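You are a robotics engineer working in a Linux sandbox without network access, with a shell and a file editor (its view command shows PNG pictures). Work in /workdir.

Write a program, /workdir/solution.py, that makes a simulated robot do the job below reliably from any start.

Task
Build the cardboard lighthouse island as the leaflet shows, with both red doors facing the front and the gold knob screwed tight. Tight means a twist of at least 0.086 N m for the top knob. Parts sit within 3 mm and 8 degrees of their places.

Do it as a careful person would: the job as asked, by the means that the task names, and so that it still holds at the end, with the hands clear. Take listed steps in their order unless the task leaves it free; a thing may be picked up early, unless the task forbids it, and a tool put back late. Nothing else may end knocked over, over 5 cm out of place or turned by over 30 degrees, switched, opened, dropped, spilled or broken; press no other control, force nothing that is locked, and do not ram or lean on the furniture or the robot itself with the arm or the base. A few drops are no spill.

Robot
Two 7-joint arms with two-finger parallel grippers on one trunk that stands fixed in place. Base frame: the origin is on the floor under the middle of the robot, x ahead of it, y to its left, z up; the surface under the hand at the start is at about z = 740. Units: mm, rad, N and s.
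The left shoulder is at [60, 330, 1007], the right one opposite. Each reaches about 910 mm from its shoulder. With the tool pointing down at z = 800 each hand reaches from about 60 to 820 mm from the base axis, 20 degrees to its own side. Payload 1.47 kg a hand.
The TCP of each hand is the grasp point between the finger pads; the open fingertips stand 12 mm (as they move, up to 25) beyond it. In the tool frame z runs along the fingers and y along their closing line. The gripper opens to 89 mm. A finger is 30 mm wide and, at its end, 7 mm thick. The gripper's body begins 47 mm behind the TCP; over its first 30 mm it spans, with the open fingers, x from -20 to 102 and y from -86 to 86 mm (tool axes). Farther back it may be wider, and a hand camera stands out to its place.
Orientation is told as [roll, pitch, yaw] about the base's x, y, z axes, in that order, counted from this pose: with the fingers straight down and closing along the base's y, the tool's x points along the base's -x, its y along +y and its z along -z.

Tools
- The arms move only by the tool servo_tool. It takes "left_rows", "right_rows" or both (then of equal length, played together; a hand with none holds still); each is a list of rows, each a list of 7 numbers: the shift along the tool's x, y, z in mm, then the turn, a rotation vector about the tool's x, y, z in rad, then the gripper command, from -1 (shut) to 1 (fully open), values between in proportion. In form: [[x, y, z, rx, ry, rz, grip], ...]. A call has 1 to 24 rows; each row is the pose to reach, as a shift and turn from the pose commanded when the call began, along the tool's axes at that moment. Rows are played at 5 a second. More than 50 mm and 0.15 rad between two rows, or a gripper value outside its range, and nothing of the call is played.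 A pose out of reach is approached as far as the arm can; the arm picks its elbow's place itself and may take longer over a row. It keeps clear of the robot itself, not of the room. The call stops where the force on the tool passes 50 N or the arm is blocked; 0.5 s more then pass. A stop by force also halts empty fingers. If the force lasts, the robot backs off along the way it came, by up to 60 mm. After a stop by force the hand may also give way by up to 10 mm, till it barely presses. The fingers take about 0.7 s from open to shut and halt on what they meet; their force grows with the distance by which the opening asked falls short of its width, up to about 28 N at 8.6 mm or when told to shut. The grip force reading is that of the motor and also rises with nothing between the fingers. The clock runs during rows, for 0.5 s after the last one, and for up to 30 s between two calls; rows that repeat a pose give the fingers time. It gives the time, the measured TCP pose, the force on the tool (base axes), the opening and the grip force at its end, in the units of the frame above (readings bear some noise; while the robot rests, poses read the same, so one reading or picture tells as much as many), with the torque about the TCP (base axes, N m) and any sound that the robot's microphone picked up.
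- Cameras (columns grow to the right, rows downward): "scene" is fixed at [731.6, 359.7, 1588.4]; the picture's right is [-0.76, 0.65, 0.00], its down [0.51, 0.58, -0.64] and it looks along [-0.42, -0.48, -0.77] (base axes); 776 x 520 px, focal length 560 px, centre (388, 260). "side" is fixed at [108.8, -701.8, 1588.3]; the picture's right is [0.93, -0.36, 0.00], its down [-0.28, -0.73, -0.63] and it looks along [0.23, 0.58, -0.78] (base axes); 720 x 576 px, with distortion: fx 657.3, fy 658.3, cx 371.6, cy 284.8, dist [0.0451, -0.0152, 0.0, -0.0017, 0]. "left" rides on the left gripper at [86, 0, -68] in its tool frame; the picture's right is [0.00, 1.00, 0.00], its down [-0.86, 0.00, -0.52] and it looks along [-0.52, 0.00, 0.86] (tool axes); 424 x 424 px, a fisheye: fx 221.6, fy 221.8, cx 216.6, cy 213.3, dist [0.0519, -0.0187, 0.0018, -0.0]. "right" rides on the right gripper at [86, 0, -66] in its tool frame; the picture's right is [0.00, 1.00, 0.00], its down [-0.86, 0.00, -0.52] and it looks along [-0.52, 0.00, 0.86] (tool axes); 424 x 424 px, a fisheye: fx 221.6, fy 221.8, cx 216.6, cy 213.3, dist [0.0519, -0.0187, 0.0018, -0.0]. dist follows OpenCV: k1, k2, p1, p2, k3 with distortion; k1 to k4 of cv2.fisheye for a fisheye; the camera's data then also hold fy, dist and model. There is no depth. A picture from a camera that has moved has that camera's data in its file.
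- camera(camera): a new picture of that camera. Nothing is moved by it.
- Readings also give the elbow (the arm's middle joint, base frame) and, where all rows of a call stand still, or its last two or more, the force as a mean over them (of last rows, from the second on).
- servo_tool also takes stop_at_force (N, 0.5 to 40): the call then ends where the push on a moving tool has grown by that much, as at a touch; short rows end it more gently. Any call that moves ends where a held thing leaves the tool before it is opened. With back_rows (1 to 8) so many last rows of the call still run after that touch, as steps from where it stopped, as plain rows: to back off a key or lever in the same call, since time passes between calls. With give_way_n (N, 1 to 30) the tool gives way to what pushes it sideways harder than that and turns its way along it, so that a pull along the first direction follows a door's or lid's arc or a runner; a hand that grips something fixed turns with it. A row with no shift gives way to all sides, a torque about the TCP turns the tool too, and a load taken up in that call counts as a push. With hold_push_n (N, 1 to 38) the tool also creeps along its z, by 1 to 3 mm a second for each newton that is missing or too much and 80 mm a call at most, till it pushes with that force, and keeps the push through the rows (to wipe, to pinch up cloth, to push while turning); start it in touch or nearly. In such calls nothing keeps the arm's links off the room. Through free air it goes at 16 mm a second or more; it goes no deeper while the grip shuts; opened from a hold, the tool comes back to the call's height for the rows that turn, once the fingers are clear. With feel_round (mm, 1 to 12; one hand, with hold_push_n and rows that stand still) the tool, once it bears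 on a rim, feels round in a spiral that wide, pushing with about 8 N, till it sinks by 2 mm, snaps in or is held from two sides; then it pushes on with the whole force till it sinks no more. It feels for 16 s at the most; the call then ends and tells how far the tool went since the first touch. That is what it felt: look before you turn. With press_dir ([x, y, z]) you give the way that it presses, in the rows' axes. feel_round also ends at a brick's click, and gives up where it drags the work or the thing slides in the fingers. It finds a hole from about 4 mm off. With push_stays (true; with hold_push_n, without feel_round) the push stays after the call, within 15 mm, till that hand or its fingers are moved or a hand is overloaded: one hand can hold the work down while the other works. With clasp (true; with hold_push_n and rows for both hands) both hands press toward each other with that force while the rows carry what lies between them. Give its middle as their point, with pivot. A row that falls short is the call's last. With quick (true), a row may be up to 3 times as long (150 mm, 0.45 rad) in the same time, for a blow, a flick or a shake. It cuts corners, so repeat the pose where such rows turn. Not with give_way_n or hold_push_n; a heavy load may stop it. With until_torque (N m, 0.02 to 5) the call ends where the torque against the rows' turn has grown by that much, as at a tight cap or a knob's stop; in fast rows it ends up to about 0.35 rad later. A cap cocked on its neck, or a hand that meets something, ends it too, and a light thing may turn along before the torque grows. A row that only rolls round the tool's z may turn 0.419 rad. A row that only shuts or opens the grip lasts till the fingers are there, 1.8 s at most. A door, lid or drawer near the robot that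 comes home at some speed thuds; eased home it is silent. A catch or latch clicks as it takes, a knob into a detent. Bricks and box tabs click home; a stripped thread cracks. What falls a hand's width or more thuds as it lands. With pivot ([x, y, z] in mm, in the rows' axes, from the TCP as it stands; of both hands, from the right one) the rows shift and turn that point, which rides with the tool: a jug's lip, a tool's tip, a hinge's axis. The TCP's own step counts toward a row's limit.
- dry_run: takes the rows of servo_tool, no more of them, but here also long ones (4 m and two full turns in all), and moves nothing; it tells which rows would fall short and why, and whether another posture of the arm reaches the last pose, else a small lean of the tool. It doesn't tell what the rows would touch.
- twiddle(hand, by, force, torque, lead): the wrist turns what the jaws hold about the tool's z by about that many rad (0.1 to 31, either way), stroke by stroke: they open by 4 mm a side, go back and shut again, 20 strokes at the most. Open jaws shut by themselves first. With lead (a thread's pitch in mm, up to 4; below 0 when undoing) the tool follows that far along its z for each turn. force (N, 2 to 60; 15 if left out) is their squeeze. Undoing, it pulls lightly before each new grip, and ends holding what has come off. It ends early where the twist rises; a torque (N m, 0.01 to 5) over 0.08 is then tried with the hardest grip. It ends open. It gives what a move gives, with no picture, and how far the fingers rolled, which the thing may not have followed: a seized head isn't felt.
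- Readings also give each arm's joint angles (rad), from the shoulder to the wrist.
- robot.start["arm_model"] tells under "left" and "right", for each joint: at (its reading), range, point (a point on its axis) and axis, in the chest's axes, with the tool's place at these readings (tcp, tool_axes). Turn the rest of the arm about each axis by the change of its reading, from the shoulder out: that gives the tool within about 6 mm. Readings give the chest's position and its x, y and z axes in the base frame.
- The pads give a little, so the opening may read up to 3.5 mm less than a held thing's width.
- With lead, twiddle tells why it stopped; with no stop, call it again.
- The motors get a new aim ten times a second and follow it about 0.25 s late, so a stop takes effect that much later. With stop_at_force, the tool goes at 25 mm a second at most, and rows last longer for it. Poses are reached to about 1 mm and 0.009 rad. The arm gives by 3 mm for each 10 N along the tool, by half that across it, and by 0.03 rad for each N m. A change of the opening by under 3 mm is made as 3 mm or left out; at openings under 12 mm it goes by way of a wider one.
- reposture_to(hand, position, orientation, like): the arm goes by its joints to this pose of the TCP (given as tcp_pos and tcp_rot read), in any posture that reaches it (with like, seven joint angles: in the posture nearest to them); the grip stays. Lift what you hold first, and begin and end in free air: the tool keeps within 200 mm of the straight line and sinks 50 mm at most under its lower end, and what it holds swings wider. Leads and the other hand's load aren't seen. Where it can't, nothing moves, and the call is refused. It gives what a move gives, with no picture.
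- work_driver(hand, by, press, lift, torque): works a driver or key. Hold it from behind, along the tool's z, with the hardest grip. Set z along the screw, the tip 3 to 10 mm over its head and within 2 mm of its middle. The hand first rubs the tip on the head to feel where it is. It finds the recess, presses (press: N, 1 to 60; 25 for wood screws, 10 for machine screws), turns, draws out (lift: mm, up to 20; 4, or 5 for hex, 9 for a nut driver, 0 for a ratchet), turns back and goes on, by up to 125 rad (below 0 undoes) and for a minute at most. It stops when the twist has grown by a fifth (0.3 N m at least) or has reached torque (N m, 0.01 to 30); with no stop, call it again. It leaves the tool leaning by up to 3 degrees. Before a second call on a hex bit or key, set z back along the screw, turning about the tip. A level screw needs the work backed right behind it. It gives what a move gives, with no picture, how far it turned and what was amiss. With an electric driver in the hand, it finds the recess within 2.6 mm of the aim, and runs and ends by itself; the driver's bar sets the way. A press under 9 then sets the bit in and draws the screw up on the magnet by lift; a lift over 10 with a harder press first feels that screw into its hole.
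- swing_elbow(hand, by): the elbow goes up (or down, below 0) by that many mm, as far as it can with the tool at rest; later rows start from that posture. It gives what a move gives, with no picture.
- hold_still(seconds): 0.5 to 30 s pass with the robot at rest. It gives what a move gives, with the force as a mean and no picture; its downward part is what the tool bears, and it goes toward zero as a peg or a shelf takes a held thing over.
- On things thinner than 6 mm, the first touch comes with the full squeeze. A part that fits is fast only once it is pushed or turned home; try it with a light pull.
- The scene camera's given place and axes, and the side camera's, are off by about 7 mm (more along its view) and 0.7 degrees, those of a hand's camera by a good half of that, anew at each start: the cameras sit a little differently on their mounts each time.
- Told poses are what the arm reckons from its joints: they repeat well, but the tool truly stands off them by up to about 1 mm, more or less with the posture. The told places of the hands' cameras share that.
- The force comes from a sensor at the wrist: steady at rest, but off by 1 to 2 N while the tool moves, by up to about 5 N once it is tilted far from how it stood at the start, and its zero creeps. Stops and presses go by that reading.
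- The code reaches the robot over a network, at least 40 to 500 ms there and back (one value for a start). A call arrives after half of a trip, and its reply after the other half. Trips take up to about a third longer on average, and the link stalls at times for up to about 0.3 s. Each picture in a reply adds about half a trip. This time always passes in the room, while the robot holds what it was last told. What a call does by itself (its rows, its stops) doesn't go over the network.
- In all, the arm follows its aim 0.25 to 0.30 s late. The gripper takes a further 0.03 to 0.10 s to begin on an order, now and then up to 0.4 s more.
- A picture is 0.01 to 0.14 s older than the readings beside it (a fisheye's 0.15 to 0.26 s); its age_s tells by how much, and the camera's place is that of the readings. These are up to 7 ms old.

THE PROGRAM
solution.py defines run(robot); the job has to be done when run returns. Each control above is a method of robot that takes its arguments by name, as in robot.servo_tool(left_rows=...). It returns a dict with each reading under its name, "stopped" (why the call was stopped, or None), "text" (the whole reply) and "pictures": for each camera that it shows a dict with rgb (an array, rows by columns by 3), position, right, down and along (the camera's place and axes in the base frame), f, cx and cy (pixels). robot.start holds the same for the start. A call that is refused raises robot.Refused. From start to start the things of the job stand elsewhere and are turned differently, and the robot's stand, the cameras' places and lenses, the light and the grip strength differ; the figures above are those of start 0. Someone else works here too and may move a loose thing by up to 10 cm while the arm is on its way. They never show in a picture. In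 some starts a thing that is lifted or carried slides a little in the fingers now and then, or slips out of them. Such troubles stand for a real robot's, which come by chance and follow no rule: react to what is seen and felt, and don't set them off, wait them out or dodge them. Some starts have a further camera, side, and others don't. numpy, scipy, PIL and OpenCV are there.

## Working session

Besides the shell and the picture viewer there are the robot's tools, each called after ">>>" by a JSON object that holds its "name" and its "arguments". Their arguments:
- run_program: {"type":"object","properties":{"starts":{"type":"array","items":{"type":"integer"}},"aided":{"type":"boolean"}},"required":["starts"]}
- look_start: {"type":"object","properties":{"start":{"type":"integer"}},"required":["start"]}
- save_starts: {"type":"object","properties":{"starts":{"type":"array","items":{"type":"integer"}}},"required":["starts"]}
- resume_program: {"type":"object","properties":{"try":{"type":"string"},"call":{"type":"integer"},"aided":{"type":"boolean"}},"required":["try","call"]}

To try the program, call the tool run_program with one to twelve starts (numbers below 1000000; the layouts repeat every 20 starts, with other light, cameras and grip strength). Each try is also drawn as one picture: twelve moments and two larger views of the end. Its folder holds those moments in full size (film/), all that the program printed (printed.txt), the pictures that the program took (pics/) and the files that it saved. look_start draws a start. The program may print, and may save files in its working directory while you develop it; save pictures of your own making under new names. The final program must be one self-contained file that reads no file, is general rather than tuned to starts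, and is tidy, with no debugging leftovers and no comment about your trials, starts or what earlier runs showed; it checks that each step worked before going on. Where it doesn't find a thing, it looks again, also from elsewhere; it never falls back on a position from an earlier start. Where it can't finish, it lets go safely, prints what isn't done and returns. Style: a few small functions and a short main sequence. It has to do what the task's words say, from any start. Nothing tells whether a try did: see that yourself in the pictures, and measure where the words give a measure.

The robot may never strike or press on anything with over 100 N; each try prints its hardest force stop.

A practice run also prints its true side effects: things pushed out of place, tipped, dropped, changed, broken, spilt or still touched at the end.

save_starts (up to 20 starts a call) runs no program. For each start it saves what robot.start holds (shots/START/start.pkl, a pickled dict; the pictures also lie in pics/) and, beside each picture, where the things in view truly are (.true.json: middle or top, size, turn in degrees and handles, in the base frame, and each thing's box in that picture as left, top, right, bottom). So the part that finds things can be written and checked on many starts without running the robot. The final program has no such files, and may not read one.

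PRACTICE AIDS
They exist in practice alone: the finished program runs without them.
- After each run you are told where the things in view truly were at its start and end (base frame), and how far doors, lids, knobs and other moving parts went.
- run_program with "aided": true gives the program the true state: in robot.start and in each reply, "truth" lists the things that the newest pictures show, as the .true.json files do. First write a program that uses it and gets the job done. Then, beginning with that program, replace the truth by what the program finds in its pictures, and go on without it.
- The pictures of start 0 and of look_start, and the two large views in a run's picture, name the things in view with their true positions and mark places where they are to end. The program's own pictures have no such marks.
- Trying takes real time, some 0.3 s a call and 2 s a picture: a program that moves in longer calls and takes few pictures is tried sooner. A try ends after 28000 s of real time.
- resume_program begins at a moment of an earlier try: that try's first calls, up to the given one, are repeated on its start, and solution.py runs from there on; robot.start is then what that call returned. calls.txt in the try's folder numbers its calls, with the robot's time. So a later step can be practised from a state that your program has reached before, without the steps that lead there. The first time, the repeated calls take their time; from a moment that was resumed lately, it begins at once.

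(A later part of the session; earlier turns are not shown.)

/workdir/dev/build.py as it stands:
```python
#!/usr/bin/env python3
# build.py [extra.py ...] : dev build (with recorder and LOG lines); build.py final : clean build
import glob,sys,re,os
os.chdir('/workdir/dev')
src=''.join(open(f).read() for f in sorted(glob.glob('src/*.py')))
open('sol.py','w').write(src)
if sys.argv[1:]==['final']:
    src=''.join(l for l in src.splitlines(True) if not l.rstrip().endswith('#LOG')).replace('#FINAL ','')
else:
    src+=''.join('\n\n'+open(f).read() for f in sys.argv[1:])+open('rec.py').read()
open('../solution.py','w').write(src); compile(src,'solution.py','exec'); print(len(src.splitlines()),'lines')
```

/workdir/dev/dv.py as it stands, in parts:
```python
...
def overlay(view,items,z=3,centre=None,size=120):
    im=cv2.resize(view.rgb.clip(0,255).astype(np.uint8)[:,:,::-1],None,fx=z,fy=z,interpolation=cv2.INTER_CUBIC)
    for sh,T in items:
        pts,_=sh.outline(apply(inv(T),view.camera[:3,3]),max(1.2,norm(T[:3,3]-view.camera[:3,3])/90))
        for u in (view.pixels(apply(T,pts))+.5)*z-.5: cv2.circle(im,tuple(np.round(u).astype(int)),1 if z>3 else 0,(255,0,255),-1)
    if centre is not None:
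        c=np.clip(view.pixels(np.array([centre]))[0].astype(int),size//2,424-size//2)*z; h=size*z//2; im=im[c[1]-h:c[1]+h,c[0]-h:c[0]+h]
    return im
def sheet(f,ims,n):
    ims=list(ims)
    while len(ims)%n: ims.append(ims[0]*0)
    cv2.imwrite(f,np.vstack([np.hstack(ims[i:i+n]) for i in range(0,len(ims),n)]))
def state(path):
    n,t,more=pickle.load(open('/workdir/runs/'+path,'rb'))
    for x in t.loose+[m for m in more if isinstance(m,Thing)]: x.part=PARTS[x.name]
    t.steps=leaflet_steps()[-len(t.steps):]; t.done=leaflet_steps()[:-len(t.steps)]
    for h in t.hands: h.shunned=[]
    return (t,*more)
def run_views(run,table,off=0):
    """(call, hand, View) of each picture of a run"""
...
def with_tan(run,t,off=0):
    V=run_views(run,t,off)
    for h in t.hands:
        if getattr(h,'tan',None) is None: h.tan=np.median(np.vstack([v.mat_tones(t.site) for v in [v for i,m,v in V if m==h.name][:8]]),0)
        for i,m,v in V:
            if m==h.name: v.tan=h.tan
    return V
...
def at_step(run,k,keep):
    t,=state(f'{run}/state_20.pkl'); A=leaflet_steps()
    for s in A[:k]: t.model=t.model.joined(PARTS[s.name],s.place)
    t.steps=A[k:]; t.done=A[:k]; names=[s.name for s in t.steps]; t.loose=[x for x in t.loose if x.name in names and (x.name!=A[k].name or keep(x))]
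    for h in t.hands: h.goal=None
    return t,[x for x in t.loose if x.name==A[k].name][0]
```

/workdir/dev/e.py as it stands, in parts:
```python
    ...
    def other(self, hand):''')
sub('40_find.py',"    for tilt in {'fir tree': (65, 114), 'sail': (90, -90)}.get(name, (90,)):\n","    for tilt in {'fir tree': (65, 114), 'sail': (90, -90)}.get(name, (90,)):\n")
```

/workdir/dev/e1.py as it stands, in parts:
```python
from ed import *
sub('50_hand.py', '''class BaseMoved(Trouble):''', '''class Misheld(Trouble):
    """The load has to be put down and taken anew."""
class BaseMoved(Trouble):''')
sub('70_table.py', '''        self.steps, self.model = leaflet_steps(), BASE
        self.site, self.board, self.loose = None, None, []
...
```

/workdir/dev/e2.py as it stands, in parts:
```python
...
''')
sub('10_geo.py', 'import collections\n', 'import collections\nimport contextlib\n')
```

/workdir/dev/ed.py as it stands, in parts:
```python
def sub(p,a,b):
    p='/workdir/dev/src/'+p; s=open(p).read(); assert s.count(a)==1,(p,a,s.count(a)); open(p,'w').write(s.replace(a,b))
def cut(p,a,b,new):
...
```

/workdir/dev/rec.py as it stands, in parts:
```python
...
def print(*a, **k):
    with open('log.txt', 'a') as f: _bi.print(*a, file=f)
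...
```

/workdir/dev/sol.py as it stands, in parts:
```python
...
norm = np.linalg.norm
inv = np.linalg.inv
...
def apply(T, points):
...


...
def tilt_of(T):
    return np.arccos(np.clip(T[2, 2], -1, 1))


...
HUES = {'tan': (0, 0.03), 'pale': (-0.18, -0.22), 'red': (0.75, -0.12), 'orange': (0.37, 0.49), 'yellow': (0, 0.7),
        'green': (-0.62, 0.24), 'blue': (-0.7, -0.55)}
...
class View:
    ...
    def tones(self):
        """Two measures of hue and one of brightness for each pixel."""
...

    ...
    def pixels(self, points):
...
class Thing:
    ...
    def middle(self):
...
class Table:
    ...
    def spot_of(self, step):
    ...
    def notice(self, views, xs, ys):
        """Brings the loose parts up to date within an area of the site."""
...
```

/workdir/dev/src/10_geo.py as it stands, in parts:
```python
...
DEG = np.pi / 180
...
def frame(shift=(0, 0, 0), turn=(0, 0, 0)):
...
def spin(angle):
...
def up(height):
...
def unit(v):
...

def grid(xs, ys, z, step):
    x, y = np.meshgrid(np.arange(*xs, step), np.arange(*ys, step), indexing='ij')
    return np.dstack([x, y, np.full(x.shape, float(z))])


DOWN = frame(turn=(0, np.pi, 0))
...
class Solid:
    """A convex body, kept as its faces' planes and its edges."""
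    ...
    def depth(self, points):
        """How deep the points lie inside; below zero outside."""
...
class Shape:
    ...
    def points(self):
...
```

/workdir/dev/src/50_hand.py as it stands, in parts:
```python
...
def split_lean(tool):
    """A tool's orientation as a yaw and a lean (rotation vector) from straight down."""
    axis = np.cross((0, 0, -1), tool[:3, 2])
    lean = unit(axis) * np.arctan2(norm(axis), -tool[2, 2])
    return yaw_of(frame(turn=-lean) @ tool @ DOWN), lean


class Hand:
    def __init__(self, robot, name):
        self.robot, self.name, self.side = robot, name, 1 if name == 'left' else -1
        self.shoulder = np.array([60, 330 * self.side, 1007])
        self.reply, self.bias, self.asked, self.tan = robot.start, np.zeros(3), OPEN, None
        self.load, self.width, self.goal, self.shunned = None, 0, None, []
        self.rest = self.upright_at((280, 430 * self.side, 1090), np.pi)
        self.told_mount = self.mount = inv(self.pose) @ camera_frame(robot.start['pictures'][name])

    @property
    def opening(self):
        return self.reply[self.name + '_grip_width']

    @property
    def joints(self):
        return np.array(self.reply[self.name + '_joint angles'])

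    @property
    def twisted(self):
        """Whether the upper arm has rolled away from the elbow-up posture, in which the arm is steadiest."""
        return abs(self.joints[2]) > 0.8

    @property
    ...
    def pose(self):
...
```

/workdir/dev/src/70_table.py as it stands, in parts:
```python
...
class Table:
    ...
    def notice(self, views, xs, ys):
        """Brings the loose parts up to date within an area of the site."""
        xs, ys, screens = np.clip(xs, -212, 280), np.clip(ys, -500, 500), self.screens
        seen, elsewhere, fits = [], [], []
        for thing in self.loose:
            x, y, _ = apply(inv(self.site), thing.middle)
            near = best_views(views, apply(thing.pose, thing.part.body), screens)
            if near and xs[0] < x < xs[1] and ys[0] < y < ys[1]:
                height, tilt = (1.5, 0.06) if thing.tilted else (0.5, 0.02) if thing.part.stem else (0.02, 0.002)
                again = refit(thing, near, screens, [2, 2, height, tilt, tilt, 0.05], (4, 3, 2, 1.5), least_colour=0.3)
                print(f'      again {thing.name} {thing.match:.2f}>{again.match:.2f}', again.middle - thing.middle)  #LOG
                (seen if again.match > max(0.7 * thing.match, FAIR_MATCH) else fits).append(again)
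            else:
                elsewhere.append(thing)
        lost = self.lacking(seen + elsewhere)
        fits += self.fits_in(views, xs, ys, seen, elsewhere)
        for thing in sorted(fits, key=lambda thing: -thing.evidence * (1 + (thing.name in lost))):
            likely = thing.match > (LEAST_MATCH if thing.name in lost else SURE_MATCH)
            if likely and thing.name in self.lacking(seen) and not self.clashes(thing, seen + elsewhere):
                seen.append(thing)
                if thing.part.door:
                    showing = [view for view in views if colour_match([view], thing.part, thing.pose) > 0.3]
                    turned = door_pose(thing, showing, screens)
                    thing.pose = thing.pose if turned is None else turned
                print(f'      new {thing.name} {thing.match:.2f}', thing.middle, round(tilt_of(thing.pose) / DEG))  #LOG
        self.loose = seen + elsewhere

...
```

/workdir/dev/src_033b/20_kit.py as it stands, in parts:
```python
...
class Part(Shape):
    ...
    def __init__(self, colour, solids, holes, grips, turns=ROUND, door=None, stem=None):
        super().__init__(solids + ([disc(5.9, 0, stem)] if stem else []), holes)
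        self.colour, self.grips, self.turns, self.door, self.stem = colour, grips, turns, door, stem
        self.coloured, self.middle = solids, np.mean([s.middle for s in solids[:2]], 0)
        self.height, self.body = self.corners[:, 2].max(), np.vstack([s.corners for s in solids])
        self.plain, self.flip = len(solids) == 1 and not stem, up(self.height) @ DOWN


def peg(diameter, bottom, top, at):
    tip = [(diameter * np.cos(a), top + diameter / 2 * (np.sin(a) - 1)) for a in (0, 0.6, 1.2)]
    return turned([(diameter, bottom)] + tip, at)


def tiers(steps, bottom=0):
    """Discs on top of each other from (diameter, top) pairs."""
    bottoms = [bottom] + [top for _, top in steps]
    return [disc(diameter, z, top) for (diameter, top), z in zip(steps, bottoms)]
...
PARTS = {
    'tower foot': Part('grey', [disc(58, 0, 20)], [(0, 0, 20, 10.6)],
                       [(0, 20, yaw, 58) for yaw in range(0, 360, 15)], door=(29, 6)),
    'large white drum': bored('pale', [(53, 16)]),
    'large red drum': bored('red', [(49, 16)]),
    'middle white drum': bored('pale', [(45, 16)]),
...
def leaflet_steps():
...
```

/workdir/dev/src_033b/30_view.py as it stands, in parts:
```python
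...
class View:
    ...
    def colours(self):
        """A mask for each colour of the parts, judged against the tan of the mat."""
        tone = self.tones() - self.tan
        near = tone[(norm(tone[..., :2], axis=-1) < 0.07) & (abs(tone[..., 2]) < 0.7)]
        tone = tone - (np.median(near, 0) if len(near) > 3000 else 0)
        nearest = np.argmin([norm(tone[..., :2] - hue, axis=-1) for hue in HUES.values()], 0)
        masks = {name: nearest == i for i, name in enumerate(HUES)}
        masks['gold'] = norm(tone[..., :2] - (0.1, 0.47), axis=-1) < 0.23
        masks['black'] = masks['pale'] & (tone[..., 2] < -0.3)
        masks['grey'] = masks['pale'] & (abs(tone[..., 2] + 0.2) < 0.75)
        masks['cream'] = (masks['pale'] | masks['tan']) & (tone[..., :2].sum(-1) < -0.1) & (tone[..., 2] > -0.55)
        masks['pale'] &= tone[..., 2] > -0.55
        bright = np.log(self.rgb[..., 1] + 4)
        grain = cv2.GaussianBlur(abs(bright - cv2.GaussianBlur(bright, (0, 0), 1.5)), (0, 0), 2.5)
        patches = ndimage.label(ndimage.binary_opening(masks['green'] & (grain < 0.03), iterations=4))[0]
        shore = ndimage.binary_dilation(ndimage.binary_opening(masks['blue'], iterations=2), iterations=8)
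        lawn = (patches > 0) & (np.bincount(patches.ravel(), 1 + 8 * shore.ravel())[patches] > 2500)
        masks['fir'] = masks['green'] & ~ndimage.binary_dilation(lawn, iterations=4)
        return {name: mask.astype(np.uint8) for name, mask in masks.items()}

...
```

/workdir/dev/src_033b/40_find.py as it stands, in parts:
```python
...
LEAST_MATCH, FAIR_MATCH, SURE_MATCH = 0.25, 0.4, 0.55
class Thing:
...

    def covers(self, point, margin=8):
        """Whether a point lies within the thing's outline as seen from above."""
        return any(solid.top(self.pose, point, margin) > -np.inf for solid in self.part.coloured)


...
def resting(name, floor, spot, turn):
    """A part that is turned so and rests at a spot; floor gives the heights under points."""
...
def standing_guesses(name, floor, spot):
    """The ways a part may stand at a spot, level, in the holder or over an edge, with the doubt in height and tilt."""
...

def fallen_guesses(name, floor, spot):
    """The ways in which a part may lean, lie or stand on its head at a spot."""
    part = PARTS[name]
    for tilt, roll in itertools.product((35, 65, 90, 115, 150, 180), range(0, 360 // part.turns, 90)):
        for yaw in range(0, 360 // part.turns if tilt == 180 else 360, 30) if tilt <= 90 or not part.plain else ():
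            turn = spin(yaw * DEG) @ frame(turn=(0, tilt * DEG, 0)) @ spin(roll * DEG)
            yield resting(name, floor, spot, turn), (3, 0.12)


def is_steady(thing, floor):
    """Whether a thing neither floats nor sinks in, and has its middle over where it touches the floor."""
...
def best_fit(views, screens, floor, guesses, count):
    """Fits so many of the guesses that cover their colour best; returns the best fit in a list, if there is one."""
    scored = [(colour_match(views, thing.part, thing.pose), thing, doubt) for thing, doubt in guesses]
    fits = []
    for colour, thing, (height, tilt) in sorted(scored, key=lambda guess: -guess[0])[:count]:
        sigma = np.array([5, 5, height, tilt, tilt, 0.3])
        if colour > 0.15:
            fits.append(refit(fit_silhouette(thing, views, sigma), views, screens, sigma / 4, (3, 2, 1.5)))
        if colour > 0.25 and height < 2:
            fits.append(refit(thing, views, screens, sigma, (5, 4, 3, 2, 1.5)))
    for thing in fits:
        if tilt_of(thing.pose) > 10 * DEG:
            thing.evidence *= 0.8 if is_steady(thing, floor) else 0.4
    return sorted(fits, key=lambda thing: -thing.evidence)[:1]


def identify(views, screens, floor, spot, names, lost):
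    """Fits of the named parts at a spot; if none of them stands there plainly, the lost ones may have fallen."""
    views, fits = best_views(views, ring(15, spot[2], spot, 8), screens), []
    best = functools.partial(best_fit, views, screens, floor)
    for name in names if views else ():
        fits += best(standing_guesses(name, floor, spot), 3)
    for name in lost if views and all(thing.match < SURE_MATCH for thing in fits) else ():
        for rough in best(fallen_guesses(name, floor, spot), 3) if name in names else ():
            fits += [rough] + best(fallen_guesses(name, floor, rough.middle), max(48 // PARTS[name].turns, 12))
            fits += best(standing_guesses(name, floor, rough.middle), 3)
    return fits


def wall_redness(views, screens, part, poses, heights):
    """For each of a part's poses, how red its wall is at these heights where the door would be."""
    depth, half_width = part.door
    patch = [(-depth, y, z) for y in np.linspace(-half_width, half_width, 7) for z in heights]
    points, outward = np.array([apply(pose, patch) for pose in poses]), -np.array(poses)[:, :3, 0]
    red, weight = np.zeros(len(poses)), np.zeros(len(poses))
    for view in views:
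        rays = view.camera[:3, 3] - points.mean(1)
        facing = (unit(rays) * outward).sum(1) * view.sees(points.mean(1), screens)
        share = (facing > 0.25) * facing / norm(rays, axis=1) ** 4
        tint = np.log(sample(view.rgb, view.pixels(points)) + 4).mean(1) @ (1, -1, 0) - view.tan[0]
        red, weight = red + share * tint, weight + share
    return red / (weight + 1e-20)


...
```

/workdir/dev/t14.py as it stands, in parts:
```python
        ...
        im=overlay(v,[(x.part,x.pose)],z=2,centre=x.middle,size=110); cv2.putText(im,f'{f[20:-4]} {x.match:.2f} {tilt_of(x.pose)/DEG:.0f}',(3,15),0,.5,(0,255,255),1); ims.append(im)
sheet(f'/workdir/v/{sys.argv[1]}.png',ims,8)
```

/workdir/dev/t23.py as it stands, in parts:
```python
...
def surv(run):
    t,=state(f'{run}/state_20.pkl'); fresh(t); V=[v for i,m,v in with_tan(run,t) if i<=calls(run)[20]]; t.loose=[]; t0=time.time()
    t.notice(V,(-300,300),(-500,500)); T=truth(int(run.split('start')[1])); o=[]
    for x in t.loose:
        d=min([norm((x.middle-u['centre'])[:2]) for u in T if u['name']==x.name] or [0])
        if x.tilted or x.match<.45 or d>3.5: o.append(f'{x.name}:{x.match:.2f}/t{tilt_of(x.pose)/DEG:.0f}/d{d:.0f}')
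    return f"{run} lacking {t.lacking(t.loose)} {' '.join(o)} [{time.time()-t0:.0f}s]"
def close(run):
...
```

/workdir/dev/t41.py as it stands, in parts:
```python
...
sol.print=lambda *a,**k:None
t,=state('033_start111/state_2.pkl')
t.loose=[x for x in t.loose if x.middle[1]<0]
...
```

View /workdir/v/a.png

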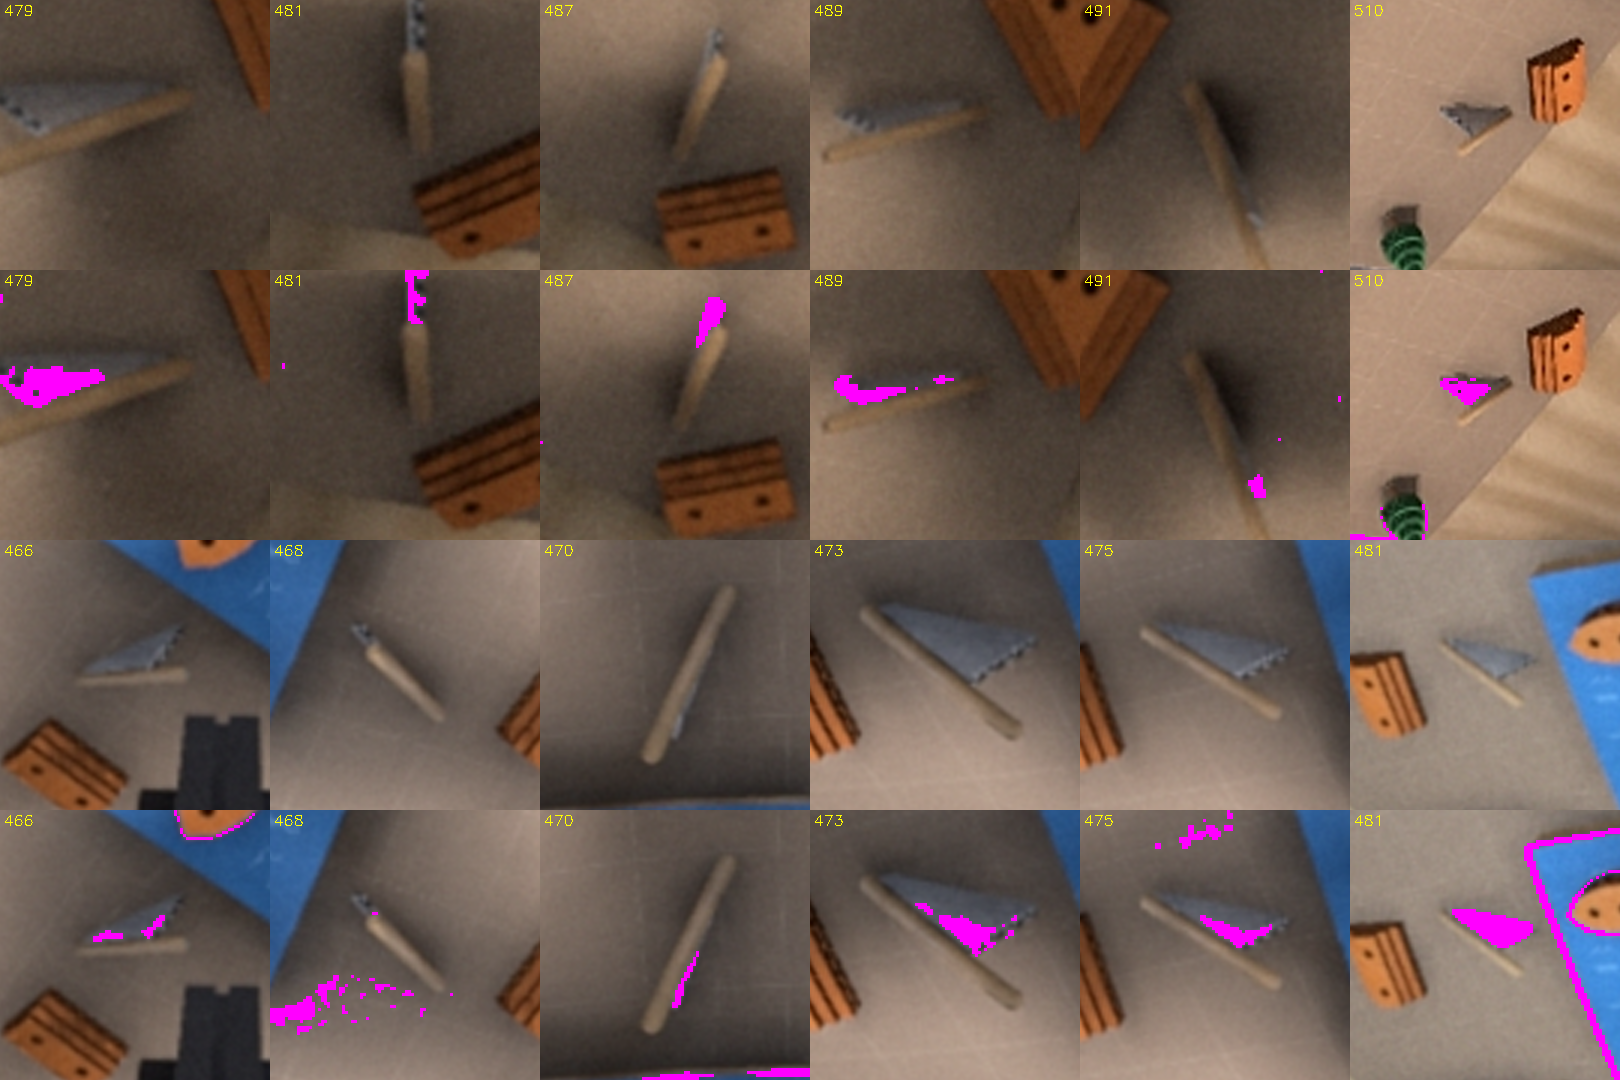

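```bash
cd /workdir/dev; cat > t45.py <<'EOF'
from dv import *
for run,p,ids in (('036_start122',(480,-295),(479,489,510)),('036_start129',(425,-320),(466,473,475,481))):
    t,=state(f'{run}/state_6.pkl'); V=with_tan(run,t)
    for i,h,v in V:
        if i in ids:
            tone=v.tones()-v.tan
            near = tone[(norm(tone[..., :2], axis=-1) < 0.07) & (abs(tone[..., 2]) < 0.7)]
            tone = tone - (np.median(near, 0) if len(near) > 3000 else 0)
            c=np.clip(v.pixels(np.array([(*p,770)]))[0].astype(int),45,424-45); w=tone[c[1]-25:c[1]+25,c[0]-45:c[0]+30].reshape(-1,3)
            f=w[(norm(w[:,:2]-HUES['pale'],axis=1)<norm(w[:,:2]-HUES['tan'],axis=1))&(norm(w[:,:2]-HUES['pale'],axis=1)<.25)]
            m=w[norm(w[:,:2],axis=1)<.12]
            print(run,i,len(f),np.percentile(f,[10,50,90],axis=0).round(2).tolist(),'mat',np.percentile(m,[10,50,90],axis=0).round(2).tolist())
EOF
python3 t45.py
```

```text
036_start122 479 592 [[-0.15, -0.18, -0.78], [-0.13, -0.16, -0.59], [-0.1, -0.12, -0.39]] mat [[-0.05, -0.05, -0.87], [-0.03, -0.02, -0.73], [0.02, 0.05, -0.34]]
036_start122 489 212 [[-0.13, -0.18, -0.66], [-0.11, -0.15, -0.57], [-0.08, -0.11, -0.33]] mat [[-0.04, -0.05, -0.77], [-0.02, -0.02, -0.51], [0.01, 0.01, -0.03]]
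036_start122 510 46 [[-0.11, -0.14, -0.51], [-0.09, -0.11, -0.43], [-0.07, -0.1, -0.22]] mat [[-0.0, -0.0, -0.06], [0.02, 0.01, 0.04], [0.04, 0.08, 0.12]]
036_start129 466 404 [[-0.18, -0.21, -1.31], [-0.15, -0.18, -0.76], [-0.1, -0.12, -0.54]] mat [[-0.05, -0.04, -0.83], [-0.03, -0.02, -0.57], [-0.02, 0.0, -0.4]]
036_start129 473 702 [[-0.2, -0.21, -0.87], [-0.18, -0.19, -0.68], [-0.12, -0.12, -0.5]] mat [[-0.05, -0.04, -0.83], [-0.02, -0.0, -0.4], [0.01, 0.04, -0.11]]
036_start129 475 425 [[-0.19, -0.2, -0.8], [-0.17, -0.18, -0.64], [-0.11, -0.11, -0.5]] mat [[-0.07, -0.05, -0.82], [-0.04, -0.02, -0.6], [-0.02, 0.01, -0.32]]
036_start129 481 218 [[-0.23, -0.31, -0.19], [-0.12, -0.15, -0.07], [-0.08, -0.12, -0.0]] mat [[-0.0, -0.01, -0.09], [0.01, 0.01, 0.02], [0.03, 0.02, 0.07]]
```

```bash
cd /workdir/dev; cat replay.py; cp -r src src_036; cp ../solution.py solution_036.py; ls; df -h /tmp | tail -1; free -g | head -2
```

```text
# replays recorded steps offline and dumps what see_load was given: replay.py RUN steps_left...
import sys,os,pickle,types,numpy as np,cv2
cv2.setNumThreads(1)
run=sys.argv[1]; os.makedirs('/tmp/held',exist_ok=True); os.makedirs('/tmp/rp',exist_ok=True); os.chdir('/tmp/rp')
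G={'__name__':'prog'}; exec(compile(open(f'/workdir/runs/{run}/solution.py').read(),'prog','exec'),G)
G['print']=lambda *a,**k:None
R=[]; f=open(f'/workdir/runs/{run}/rec.pkl','rb')
while True:
    try: R.append(pickle.load(f))
    except EOFError: break
R=[r for r in R if not isinstance(r[2],str)]
class Off(Exception): pass
class Fake:
    start=R[0][2]; n=0
    class Refused(Exception): pass
    def __getattr__(s,k):
        def call(**kw):
            s.n+=1
            if s.n>=len(R) or R[s.n][0]!=k: raise Off(f'{s.n} {k}')
            return R[s.n][2]
        return call
old=G['see_load']; out=[]
def spy(hand):
    before=hand.load.pose.copy(); name=hand.load.name; n=robot.n+1; d=dict(run=run,n=n,name=name,before=before,mount=hand.mount.copy(),opening=hand.opening,tan=hand.tan,pic=R[n][2]['pictures'][hand.name],pressed='hold_push_n' in R[n-1][1],caller=sys._getframe(1).f_code.co_name,step=k)
    d['tool']=G['camera_frame'](d['pic'])@np.linalg.inv(hand.told_mount); out.append(d)
    v=old(hand); d['after']=hand.load.pose.copy()
    if sum(e['step']==k for e in out)>2: raise Off('enough')
    return v
G['see_load']=spy
for k in map(int,sys.argv[2:]):
    robot=Fake()
    try:
        t,=G['load_state'](robot,f'{run}/state_{k}.pkl'); G['build'](t,t.steps[0])
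    except Exception as e: print(run,k,repr(e)[:80])
pickle.dump(out,open(f'/tmp/held/{run}.pkl','wb')); print(run,len(out),flush=True)
base.pkl
base2.pkl
basic.py
build.py
drop.py
dv.py
e.py
e1.py
e2.py
e3.py
ed.py
exp.py
fa.txt
faults.py
geo.py
m1.py
m2.py
m3.py
m4.py
m5.py
m6.py
m7.py
meas.py
mkdrops.py
mkfaults.py
mkloads.py
plain.py
rec.py
replay.py
say.py
show.py
sol.py
solution_033.py
solution_036.py
src
src_024
src_025
src_027
src_028
src_029
src_032
src_033a
src_033b
src_036
t1.py
t10.py
t11.py
t12.py
t13.py
t14.py
t15.py
t16.py
t17.py
t18.py
t19.py
t2.py
t20.py
t21.py
t22.py
t23.py
t24.py
t25.py
t26.py
t27.py
t28.py
t29.py
t29b.py
t3.py
t30.py
t31.py
t32.py
t33.py
t34.py
t35.py
t36.py
t37.py
t38.py
t4.py
t40.py
t41.py
t42.py
t43.py
t44.py
t45.py
t5.py
t6.py
t7.py
t8.py
t9.py
t_det.py
t_ho.py
t_k.py
t_knob.py
t_knob2.py
t_knob3.py
t_knob4.py
t_knob5.py
t_plan.py
t_s10.py
t_sail.py
t_survey.py
t_tr.py
variants.py
x.py
/dev/vda        252G   13G   69G  16% /
               total        used        free      shared  buff/cache   available
Mem:               3           0           3           0           0           3
```

```bash
cd /workdir/dev; cat > e4.py <<'EOF'
from ed import *
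sub('20_kit.py', '''        self.plain, self.flip = len(solids) == 1 and not stem, up(self.height) @ DOWN
''', '''        self.plain, self.flip = len(solids) == 1 and not stem, up(self.height) @ DOWN

    @functools.cached_property
    def sides(self):
        """The outward normals of the different sides, but for the underside, on which the part can lie."""
        hull, centre = Solid(self.corners), self.points.mean(0)
        feet = centre - hull.planes[:, :3] * (hull.planes @ np.append(centre, 1))[:, None]
        sides = hull.planes[(hull.depth(feet) > -0.1) & (hull.planes[:, 2] > -0.99), :3]
        azimuths = np.arctan2(sides[:, 1], sides[:, 0]) / DEG % (360 / self.turns)
        return sides[np.unique(np.c_[sides[:, 2] * 5, azimuths / 30].round(), axis=0, return_index=True)[1]]
''')
sub('10_geo.py', '''def grid(''', '''def turn_between(a, b):
    """The shortest turn, as a rotation vector, from one direction to another."""
    axis = np.cross(a, b)
    return unit(axis + (1e-9, 0, 0)) * np.arctan2(norm(axis), np.dot(a, b))


def grid(''')
sub('50_hand.py', '''    axis = np.cross((0, 0, -1), tool[:3, 2])
    lean = unit(axis) * np.arctan2(norm(axis), -tool[2, 2])
''', '''    lean = turn_between((0, 0, -1), tool[:3, 2])
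''')
sub('30_view.py', '''        masks['pale'] &= tone''', '''        masks['cream'] |= masks['pale'] & (tone[..., 2] > -1)
        masks['pale'] &= tone''')
sub('40_find.py', '''    def covers(self''', '''    @property
    def lies(self):
        """Whether the thing lies squarely on one of its sides."""
        return (self.part.sides @ self.pose[2, :3]).min() < 1e-9 - 1

    def covers(self''')
sub('40_find.py', '''def fallen_guesses(name, floor, spot):
    """The ways in which a part may lean, lie or stand on its head at a spot."""
''', '''def lying_guesses(name, floor, spot):
    """The ways in which a part may lie or stand on its head on level ground at a spot."""
    for side, yaw in itertools.product(PARTS[name].sides, range(0, 360, 20)):
        yield resting(name, floor, spot, spin(yaw * DEG) @ frame(turn=turn_between(side, (0, 0, -1)))), (0, 0)


def leaning_guesses(name, floor, spot):
    """Rough ways in which a fallen part may lean on something at a spot."""
''')
sub('40_find.py', '''            thing.evidence *= 0.8 if is_steady(thing, floor) else 0.4
''', '''            trust = 0.4 if not is_steady(thing, floor) else 0.85 if thing.lies else 0.7
            thing.evidence, thing.match = thing.evidence * trust, thing.match * min(trust + 0.3, 1)
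''')
cut('40_find.py', '''    for name in lost if views and all(''', '''def wall_redness''', '''    fallen = [name for name in lost if name in names and views and all(thing.match < SURE_MATCH for thing in fits)]
    for name, guesses in itertools.product(fallen, (lying_guesses, leaning_guesses)):
        for rough in best(guesses(name, floor, spot), 3):
            fits += [rough] + best(guesses(name, floor, rough.middle), max(24 // PARTS[name].turns, 8))
            fits += best(standing_guesses(name, floor, rough.middle), 3)
    return fits


''')
sub('70_table.py', '''                height, tilt = (1.5, 0.06) if thing.tilted else (0.5, 0.02) if thing.part.stem else (0.02, 0.002)
''', '''                height, tilt = (1.5, 0.06) if thing.tilted else (0.5, 0.02) if thing.part.stem else (0.02, 0.002)
                height, tilt = (0, 0) if thing.lies else (height, tilt)
''')
EOF
python3 e4.py; python3 build.py; cat > t46.py <<'EOF'
from dv import *
for n,p in PARTS.items():
    print(n,[(round(np.arccos(-s[2])/DEG,1),round(np.arctan2(s[1],s[0])/DEG)) for s in p.sides])
EOF
python3 t46.py | sed 's/np.float64//g'
```

```text
1897 lines
tower foot [((90.0), -175), ((180.0), -180)]
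large white drum [((90.0), -175), ((180.0), 180)]
large red drum [((90.0), -175), ((180.0), 180)]
middle white drum [((90.0), -175), ((180.0), 180)]
middle red drum [((90.0), -175), ((180.0), 0)]
small white drum [((90.0), -175), ((180.0), 180)]
small red drum [((90.0), -175), ((180.0), 0)]
gallery disc [((90.0), -175), ((180.0), 180)]
lantern drum [((90.0), -175), ((180.0), 180)]
tower roof [((90.0), -175), ((180.0), 0)]
gold knob [((72.4), -175), ((90.0), -175), ((180.0), 0)]
buoy [((90.0), -175), ((116.5), -175), ((180.0), 0)]
boat [((90.0), -180), ((180.0), -180)]
cottage [((90.0), -180), ((90.0), -90), ((180.0), -180)]
sail [((35.9), -90), ((90.0), 79), ((90.0), -177), ((90.0), -3), ((118.5), -90)]
cottage roof [((90.0), -180), ((90.0), -90), ((180.0), -180)]
fir tree [((113.6), -175), ((180.0), 180)]
chimney pot [((90.0), -175), ((180.0), 0)]
```

```bash
cd /workdir/dev; python3 - <<'EOF'
from ed import *
sub('20_kit.py', '''        """The outward normals of the different sides, but for the underside, on which the part can lie."""''','''        """The outward normals of the different sides on which the part can lie when it has fallen."""''')
sub('20_kit.py', '''        sides = hull.planes[(hull.depth(feet) > -0.1) & (hull.planes[:, 2] > -0.99), :3]
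''','''        standing = (abs(hull.planes[:, 2]) > 0.99) & (self.plain | (hull.planes[:, 2] < 0))
        sides = hull.planes[(hull.depth(feet) > -0.1) & ~standing, :3]
''')
sub('40_find.py', '''    for tilt, roll in itertools.product((35, 65, 90, 115, 150, 180), range(0, 360 // part.turns, 90)):
        for yaw in range(0, 360 // part.turns if tilt == 180 else 360, 30) if tilt <= 90 or not part.plain else ():
            turn = spin(yaw * DEG) @ frame(turn=(0, tilt * DEG, 0)) @ spin(roll * DEG)
            yield resting(name, floor, spot, turn), (3, 0.12)
''','''    tilts = (35, 65, 90) if part.plain else (35, 65, 90, 115, 150)
    for yaw, tilt, roll in itertools.product(range(0, 360, 30), tilts, range(0, 360 // part.turns, 90)):
        turn = spin(yaw * DEG) @ frame(turn=(0, tilt * DEG, 0)) @ spin(roll * DEG)
        yield resting(name, floor, spot, turn), (3, 0.12)
''')
EOF
python3 build.py; cat > t47.py <<'EOF'
# lists groups of pictures taken over one spot: t47.py RUN a b
from dv import *
run=sys.argv[1]; t,=state(f'{run}/state_20.pkl'); V=[x for x in run_views(run,t) if int(sys.argv[2])<=x[0]<=int(sys.argv[3])]; G=[]
for i,h,v in V:
    if G and G[-1][-1][1]==h and norm((G[-1][-1][2].tool-v.tool)[:2,3])<6 and i-G[-1][-1][0]<6: G[-1].append((i,h,v))
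    else: G.append([(i,h,v)])
print(run,'; '.join(f"{[x[0] for x in g]} {g[0][2].tool[:3,3].round().astype(int).tolist()}".replace(', ',',') for g in G if len(g)>1 and not any(norm(g[0][2].tool[:2,3]-t.spot_of(s)[:2])<7 for s in leaflet_steps())))
EOF
python3 t47.py 036_start122 465 560; python3 t47.py 036_start129 450 500; python3 t47.py 036_start127 440 640;python3 t47.py 036_start124 440 1120; python3 t47.py 036_start138 440 849; python3 t47.py 036_start120 440 544;python3 t47.py 036_start113 430 560; python3 t47.py 036_start124 1162 1222;  python3 t47.py 036_start138 937 993; python3 t47.py 036_start127 293 374
```

```text
1898 lines
036_start122 [479,481] [469,-243,851]; [487,489,491] [469,-244,919]
036_start129 
036_start127 [453,455,457] [515,-206,919]; [466,468] [548,-339,854]; [474,476,478] [548,-340,919]; [489,491] [558,-347,816]; [501,503,505] [546,-378,919]; [516,518] [546,-375,812]; [534,536] [547,-375,811]; [552,554] [549,-374,810]; [565,567,569] [514,-387,919]; [580,582] [513,-389,812]; [592,594,596] [478,-389,919]; [607,609] [478,-390,813]; [619,621,623] [514,-388,919]; [634,636] [509,-389,811]
036_start124 [516,518] [481,-125,827]; [599,601] [481,-124,832]; [612,614,616] [517,-124,939]; [625,627] [515,-124,833]; [638,640,642] [530,-157,919]; [653,655] [373,-337,837]; [661,663,665] [373,-336,919]; [675,677] [513,-168,833]; [683,685,687] [512,-167,919]; [697,699] [526,-142,818]; [705,707,709] [526,-142,918]; [778,780] [514,-136,836]; [786,788,790] [515,-135,919]; [931,933] [594,494,829]; [939,941,943] [593,495,910]; [1020,1022] [550,79,948]; [1094,1096] [525,-141,819]
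036_start138 [524,526] [467,-233,827]; [536,538,540] [442,-257,919]; [611,613] [468,-224,827]; [619,621,623] [467,-224,919]; [691,693] [466,-229,824]; [704,706,708] [467,-265,919]; [717,719] [467,-232,821]; [730,732,734] [443,-256,919]; [742,744] [463,-234,813]; [816,818] [464,-233,813]
036_start120 [465,467] [286,-418,937]; [473,475,477] [286,-417,930]; [488,490] [323,-383,809]; [500,502,504] [347,-358,920]; [515,517] [344,-364,811]
036_start113 [439,441,443] [404,-80,938]; [450,452] [480,-421,840]; [470,472] [475,-82,965]; [484,486,488] [471,-120,951]; [493,495] [475,-85,948]; [507,509,511] [477,-120,951]; [516,518] [476,-85,948]; [530,532,534] [476,-121,951]; [539,541] [476,-87,948]; [553,555,557] [476,-122,952]
036_start124 [1166,1168] [718,-344,840]; [1198,1200] [504,-59,931]
036_start138 [955,957,959] [619,-163,952]; [964,966] [571,-169,867]
036_start127 [311,313,315] [505,-3,996]; [327,329] [389,-26,823]
```

```bash
cd /workdir/dev; cat > t48.py <<'EOF'
# notice() on recorded fallen parts: t48.py out case...
from dv import *
import sol
cv2.setNumThreads(1)
sol.print=lambda *a,**k:None
C=[('036_start122',6,'sail',[487,489,491],[479,481]),('036_start129',6,'sail',[466,468,470],[473,475]),
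('036_start127',6,'sail',[453,455,457],[466,468]),('036_start127',6,'sail',[501,503,505],[516,518]),
('036_start124',6,'sail',[612,614,616],[625,627]),('036_start124',6,'sail',[638,640,642],[697,699]),('036_start124',6,'sail',[705,707,709],[1094,1096]),
('036_start138',6,'sail',[536,538,540],[611,613]),('036_start138',6,'sail',[619,621,623],[691,693]),('036_start138',6,'sail',[730,732,734],[742,744]),
('036_start120',6,'sail',[473,475,477],[488,490]),
('036_start113',3,'fir tree',[439,441,443],[470,472]),('036_start113',3,'fir tree',[484,486,488],[493,495]),
('036_start138',1,'chimney pot',[955,957,959],[964,966]),('036_start127',10,'gold knob',[311,313,315],[327,329]),
('033_start111',1,'chimney pot',[536,538,540],[547,549])]
exec(open('more48.py').read())
rows=[]
for c in map(int,sys.argv[2:]):
    run,k,name,*sets=C[c]; t,=state(f'{run}/state_{k}.pkl'); V=with_tan(run,t); t.loose=[x for x in t.loose if x.name!=name]; ims=[]; txt=f'{c} {run[4:]} {name}'; t0=time.time()
    for ids in sets:
        vs=[v for i,m,v in V if i in ids]; r=170 if len(ids)>2 else 90; p=np.r_[vs[0].tool[:2,3],770]
        f=[x for x in t.loose if x.name==name]
        if f and r==90: p=f[0].middle
        t.notice(vs,*np.add.outer(apply(inv(t.site),p)[:2],(-r,r)))
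        f=[x for x in t.loose if x.name==name]
        txt+=' | '+', '.join(f"{x.match:.2f} {x.middle.round(1)} t{tilt_of(x.pose)/DEG:.0f} {'lies' if x.lies else 'steady' if is_steady(x,t.floor) else 'UNSTEADY'}" for x in f)
        for v in vs[:2]:
            im=overlay(v,[(x.part,x.pose) for x in f],3 if r==170 else 2,f[0].middle if f else p,100 if r==170 else 150); cv2.putText(im,str(c),(3,15),0,.5,(0,255,255),1); ims.append(im)
    print(txt,f'[{time.time()-t0:.0f}s]',flush=True); rows+=ims
    pickle.dump((t,f),open(f'/tmp/case{c}.pkl','wb'))
sheet(f'/workdir/v/{sys.argv[1]}.png',rows,4)
EOF
touch more48.py; export OMP_NUM_THREADS=1 OPENBLAS_NUM_THREADS=1; (python3 t48.py a 0 1 2 3 4 10 > /tmp/o1 2>&1 &  python3 t48.py b 5 6 7 8 9 > /tmp/o2 2>&1; wait); cat /tmp/o1 /tmp/o2
```

```text
0 start122 sail |  | 0.35 [ 480.4 -282.1  751.5] t118 lies [17s]
1 start129 sail |  | 0.44 [ 419.6 -322.2  751.3] t118 lies [21s]
2 start127 sail | 0.27 [ 550.9 -339.   777. ] t5 UNSTEADY | 0.44 [ 557.9 -347.3  752.6] t91 steady [36s]
3 start127 sail | 0.48 [ 545.4 -376.3  752.5] t92 steady | 0.53 [ 546.5 -374.7  749.6] t89 steady [17s]
4 start124 sail | 0.49 [ 515.6 -123.7  771.3] t90 lies | 0.50 [ 516.3 -124.2  771.3] t90 lies [18s]
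10 start120 sail | 0.42 [ 323.  -383.5  750.9] t91 steady | 0.48 [ 322.7 -384.3  750.4] t90 steady [18s]
5 start124 sail | 0.33 [ 523.7 -139.3  751.4] t116 steady |  [10s]
6 start124 sail | 0.31 [ 524.  -140.   751.5] t114 steady |  [15s]
7 start138 sail |  | 0.26 [ 467.  -229.5  761.9] t112 steady [35s]
8 start138 sail |  | 0.30 [ 467.4 -228.1  763. ] t91 UNSTEADY [24s]
9 start138 sail | 0.47 [ 463.3 -232.2  751.8] t91 steady | 0.43 [ 462.3 -231.   750.2] t90 steady [30s]
```

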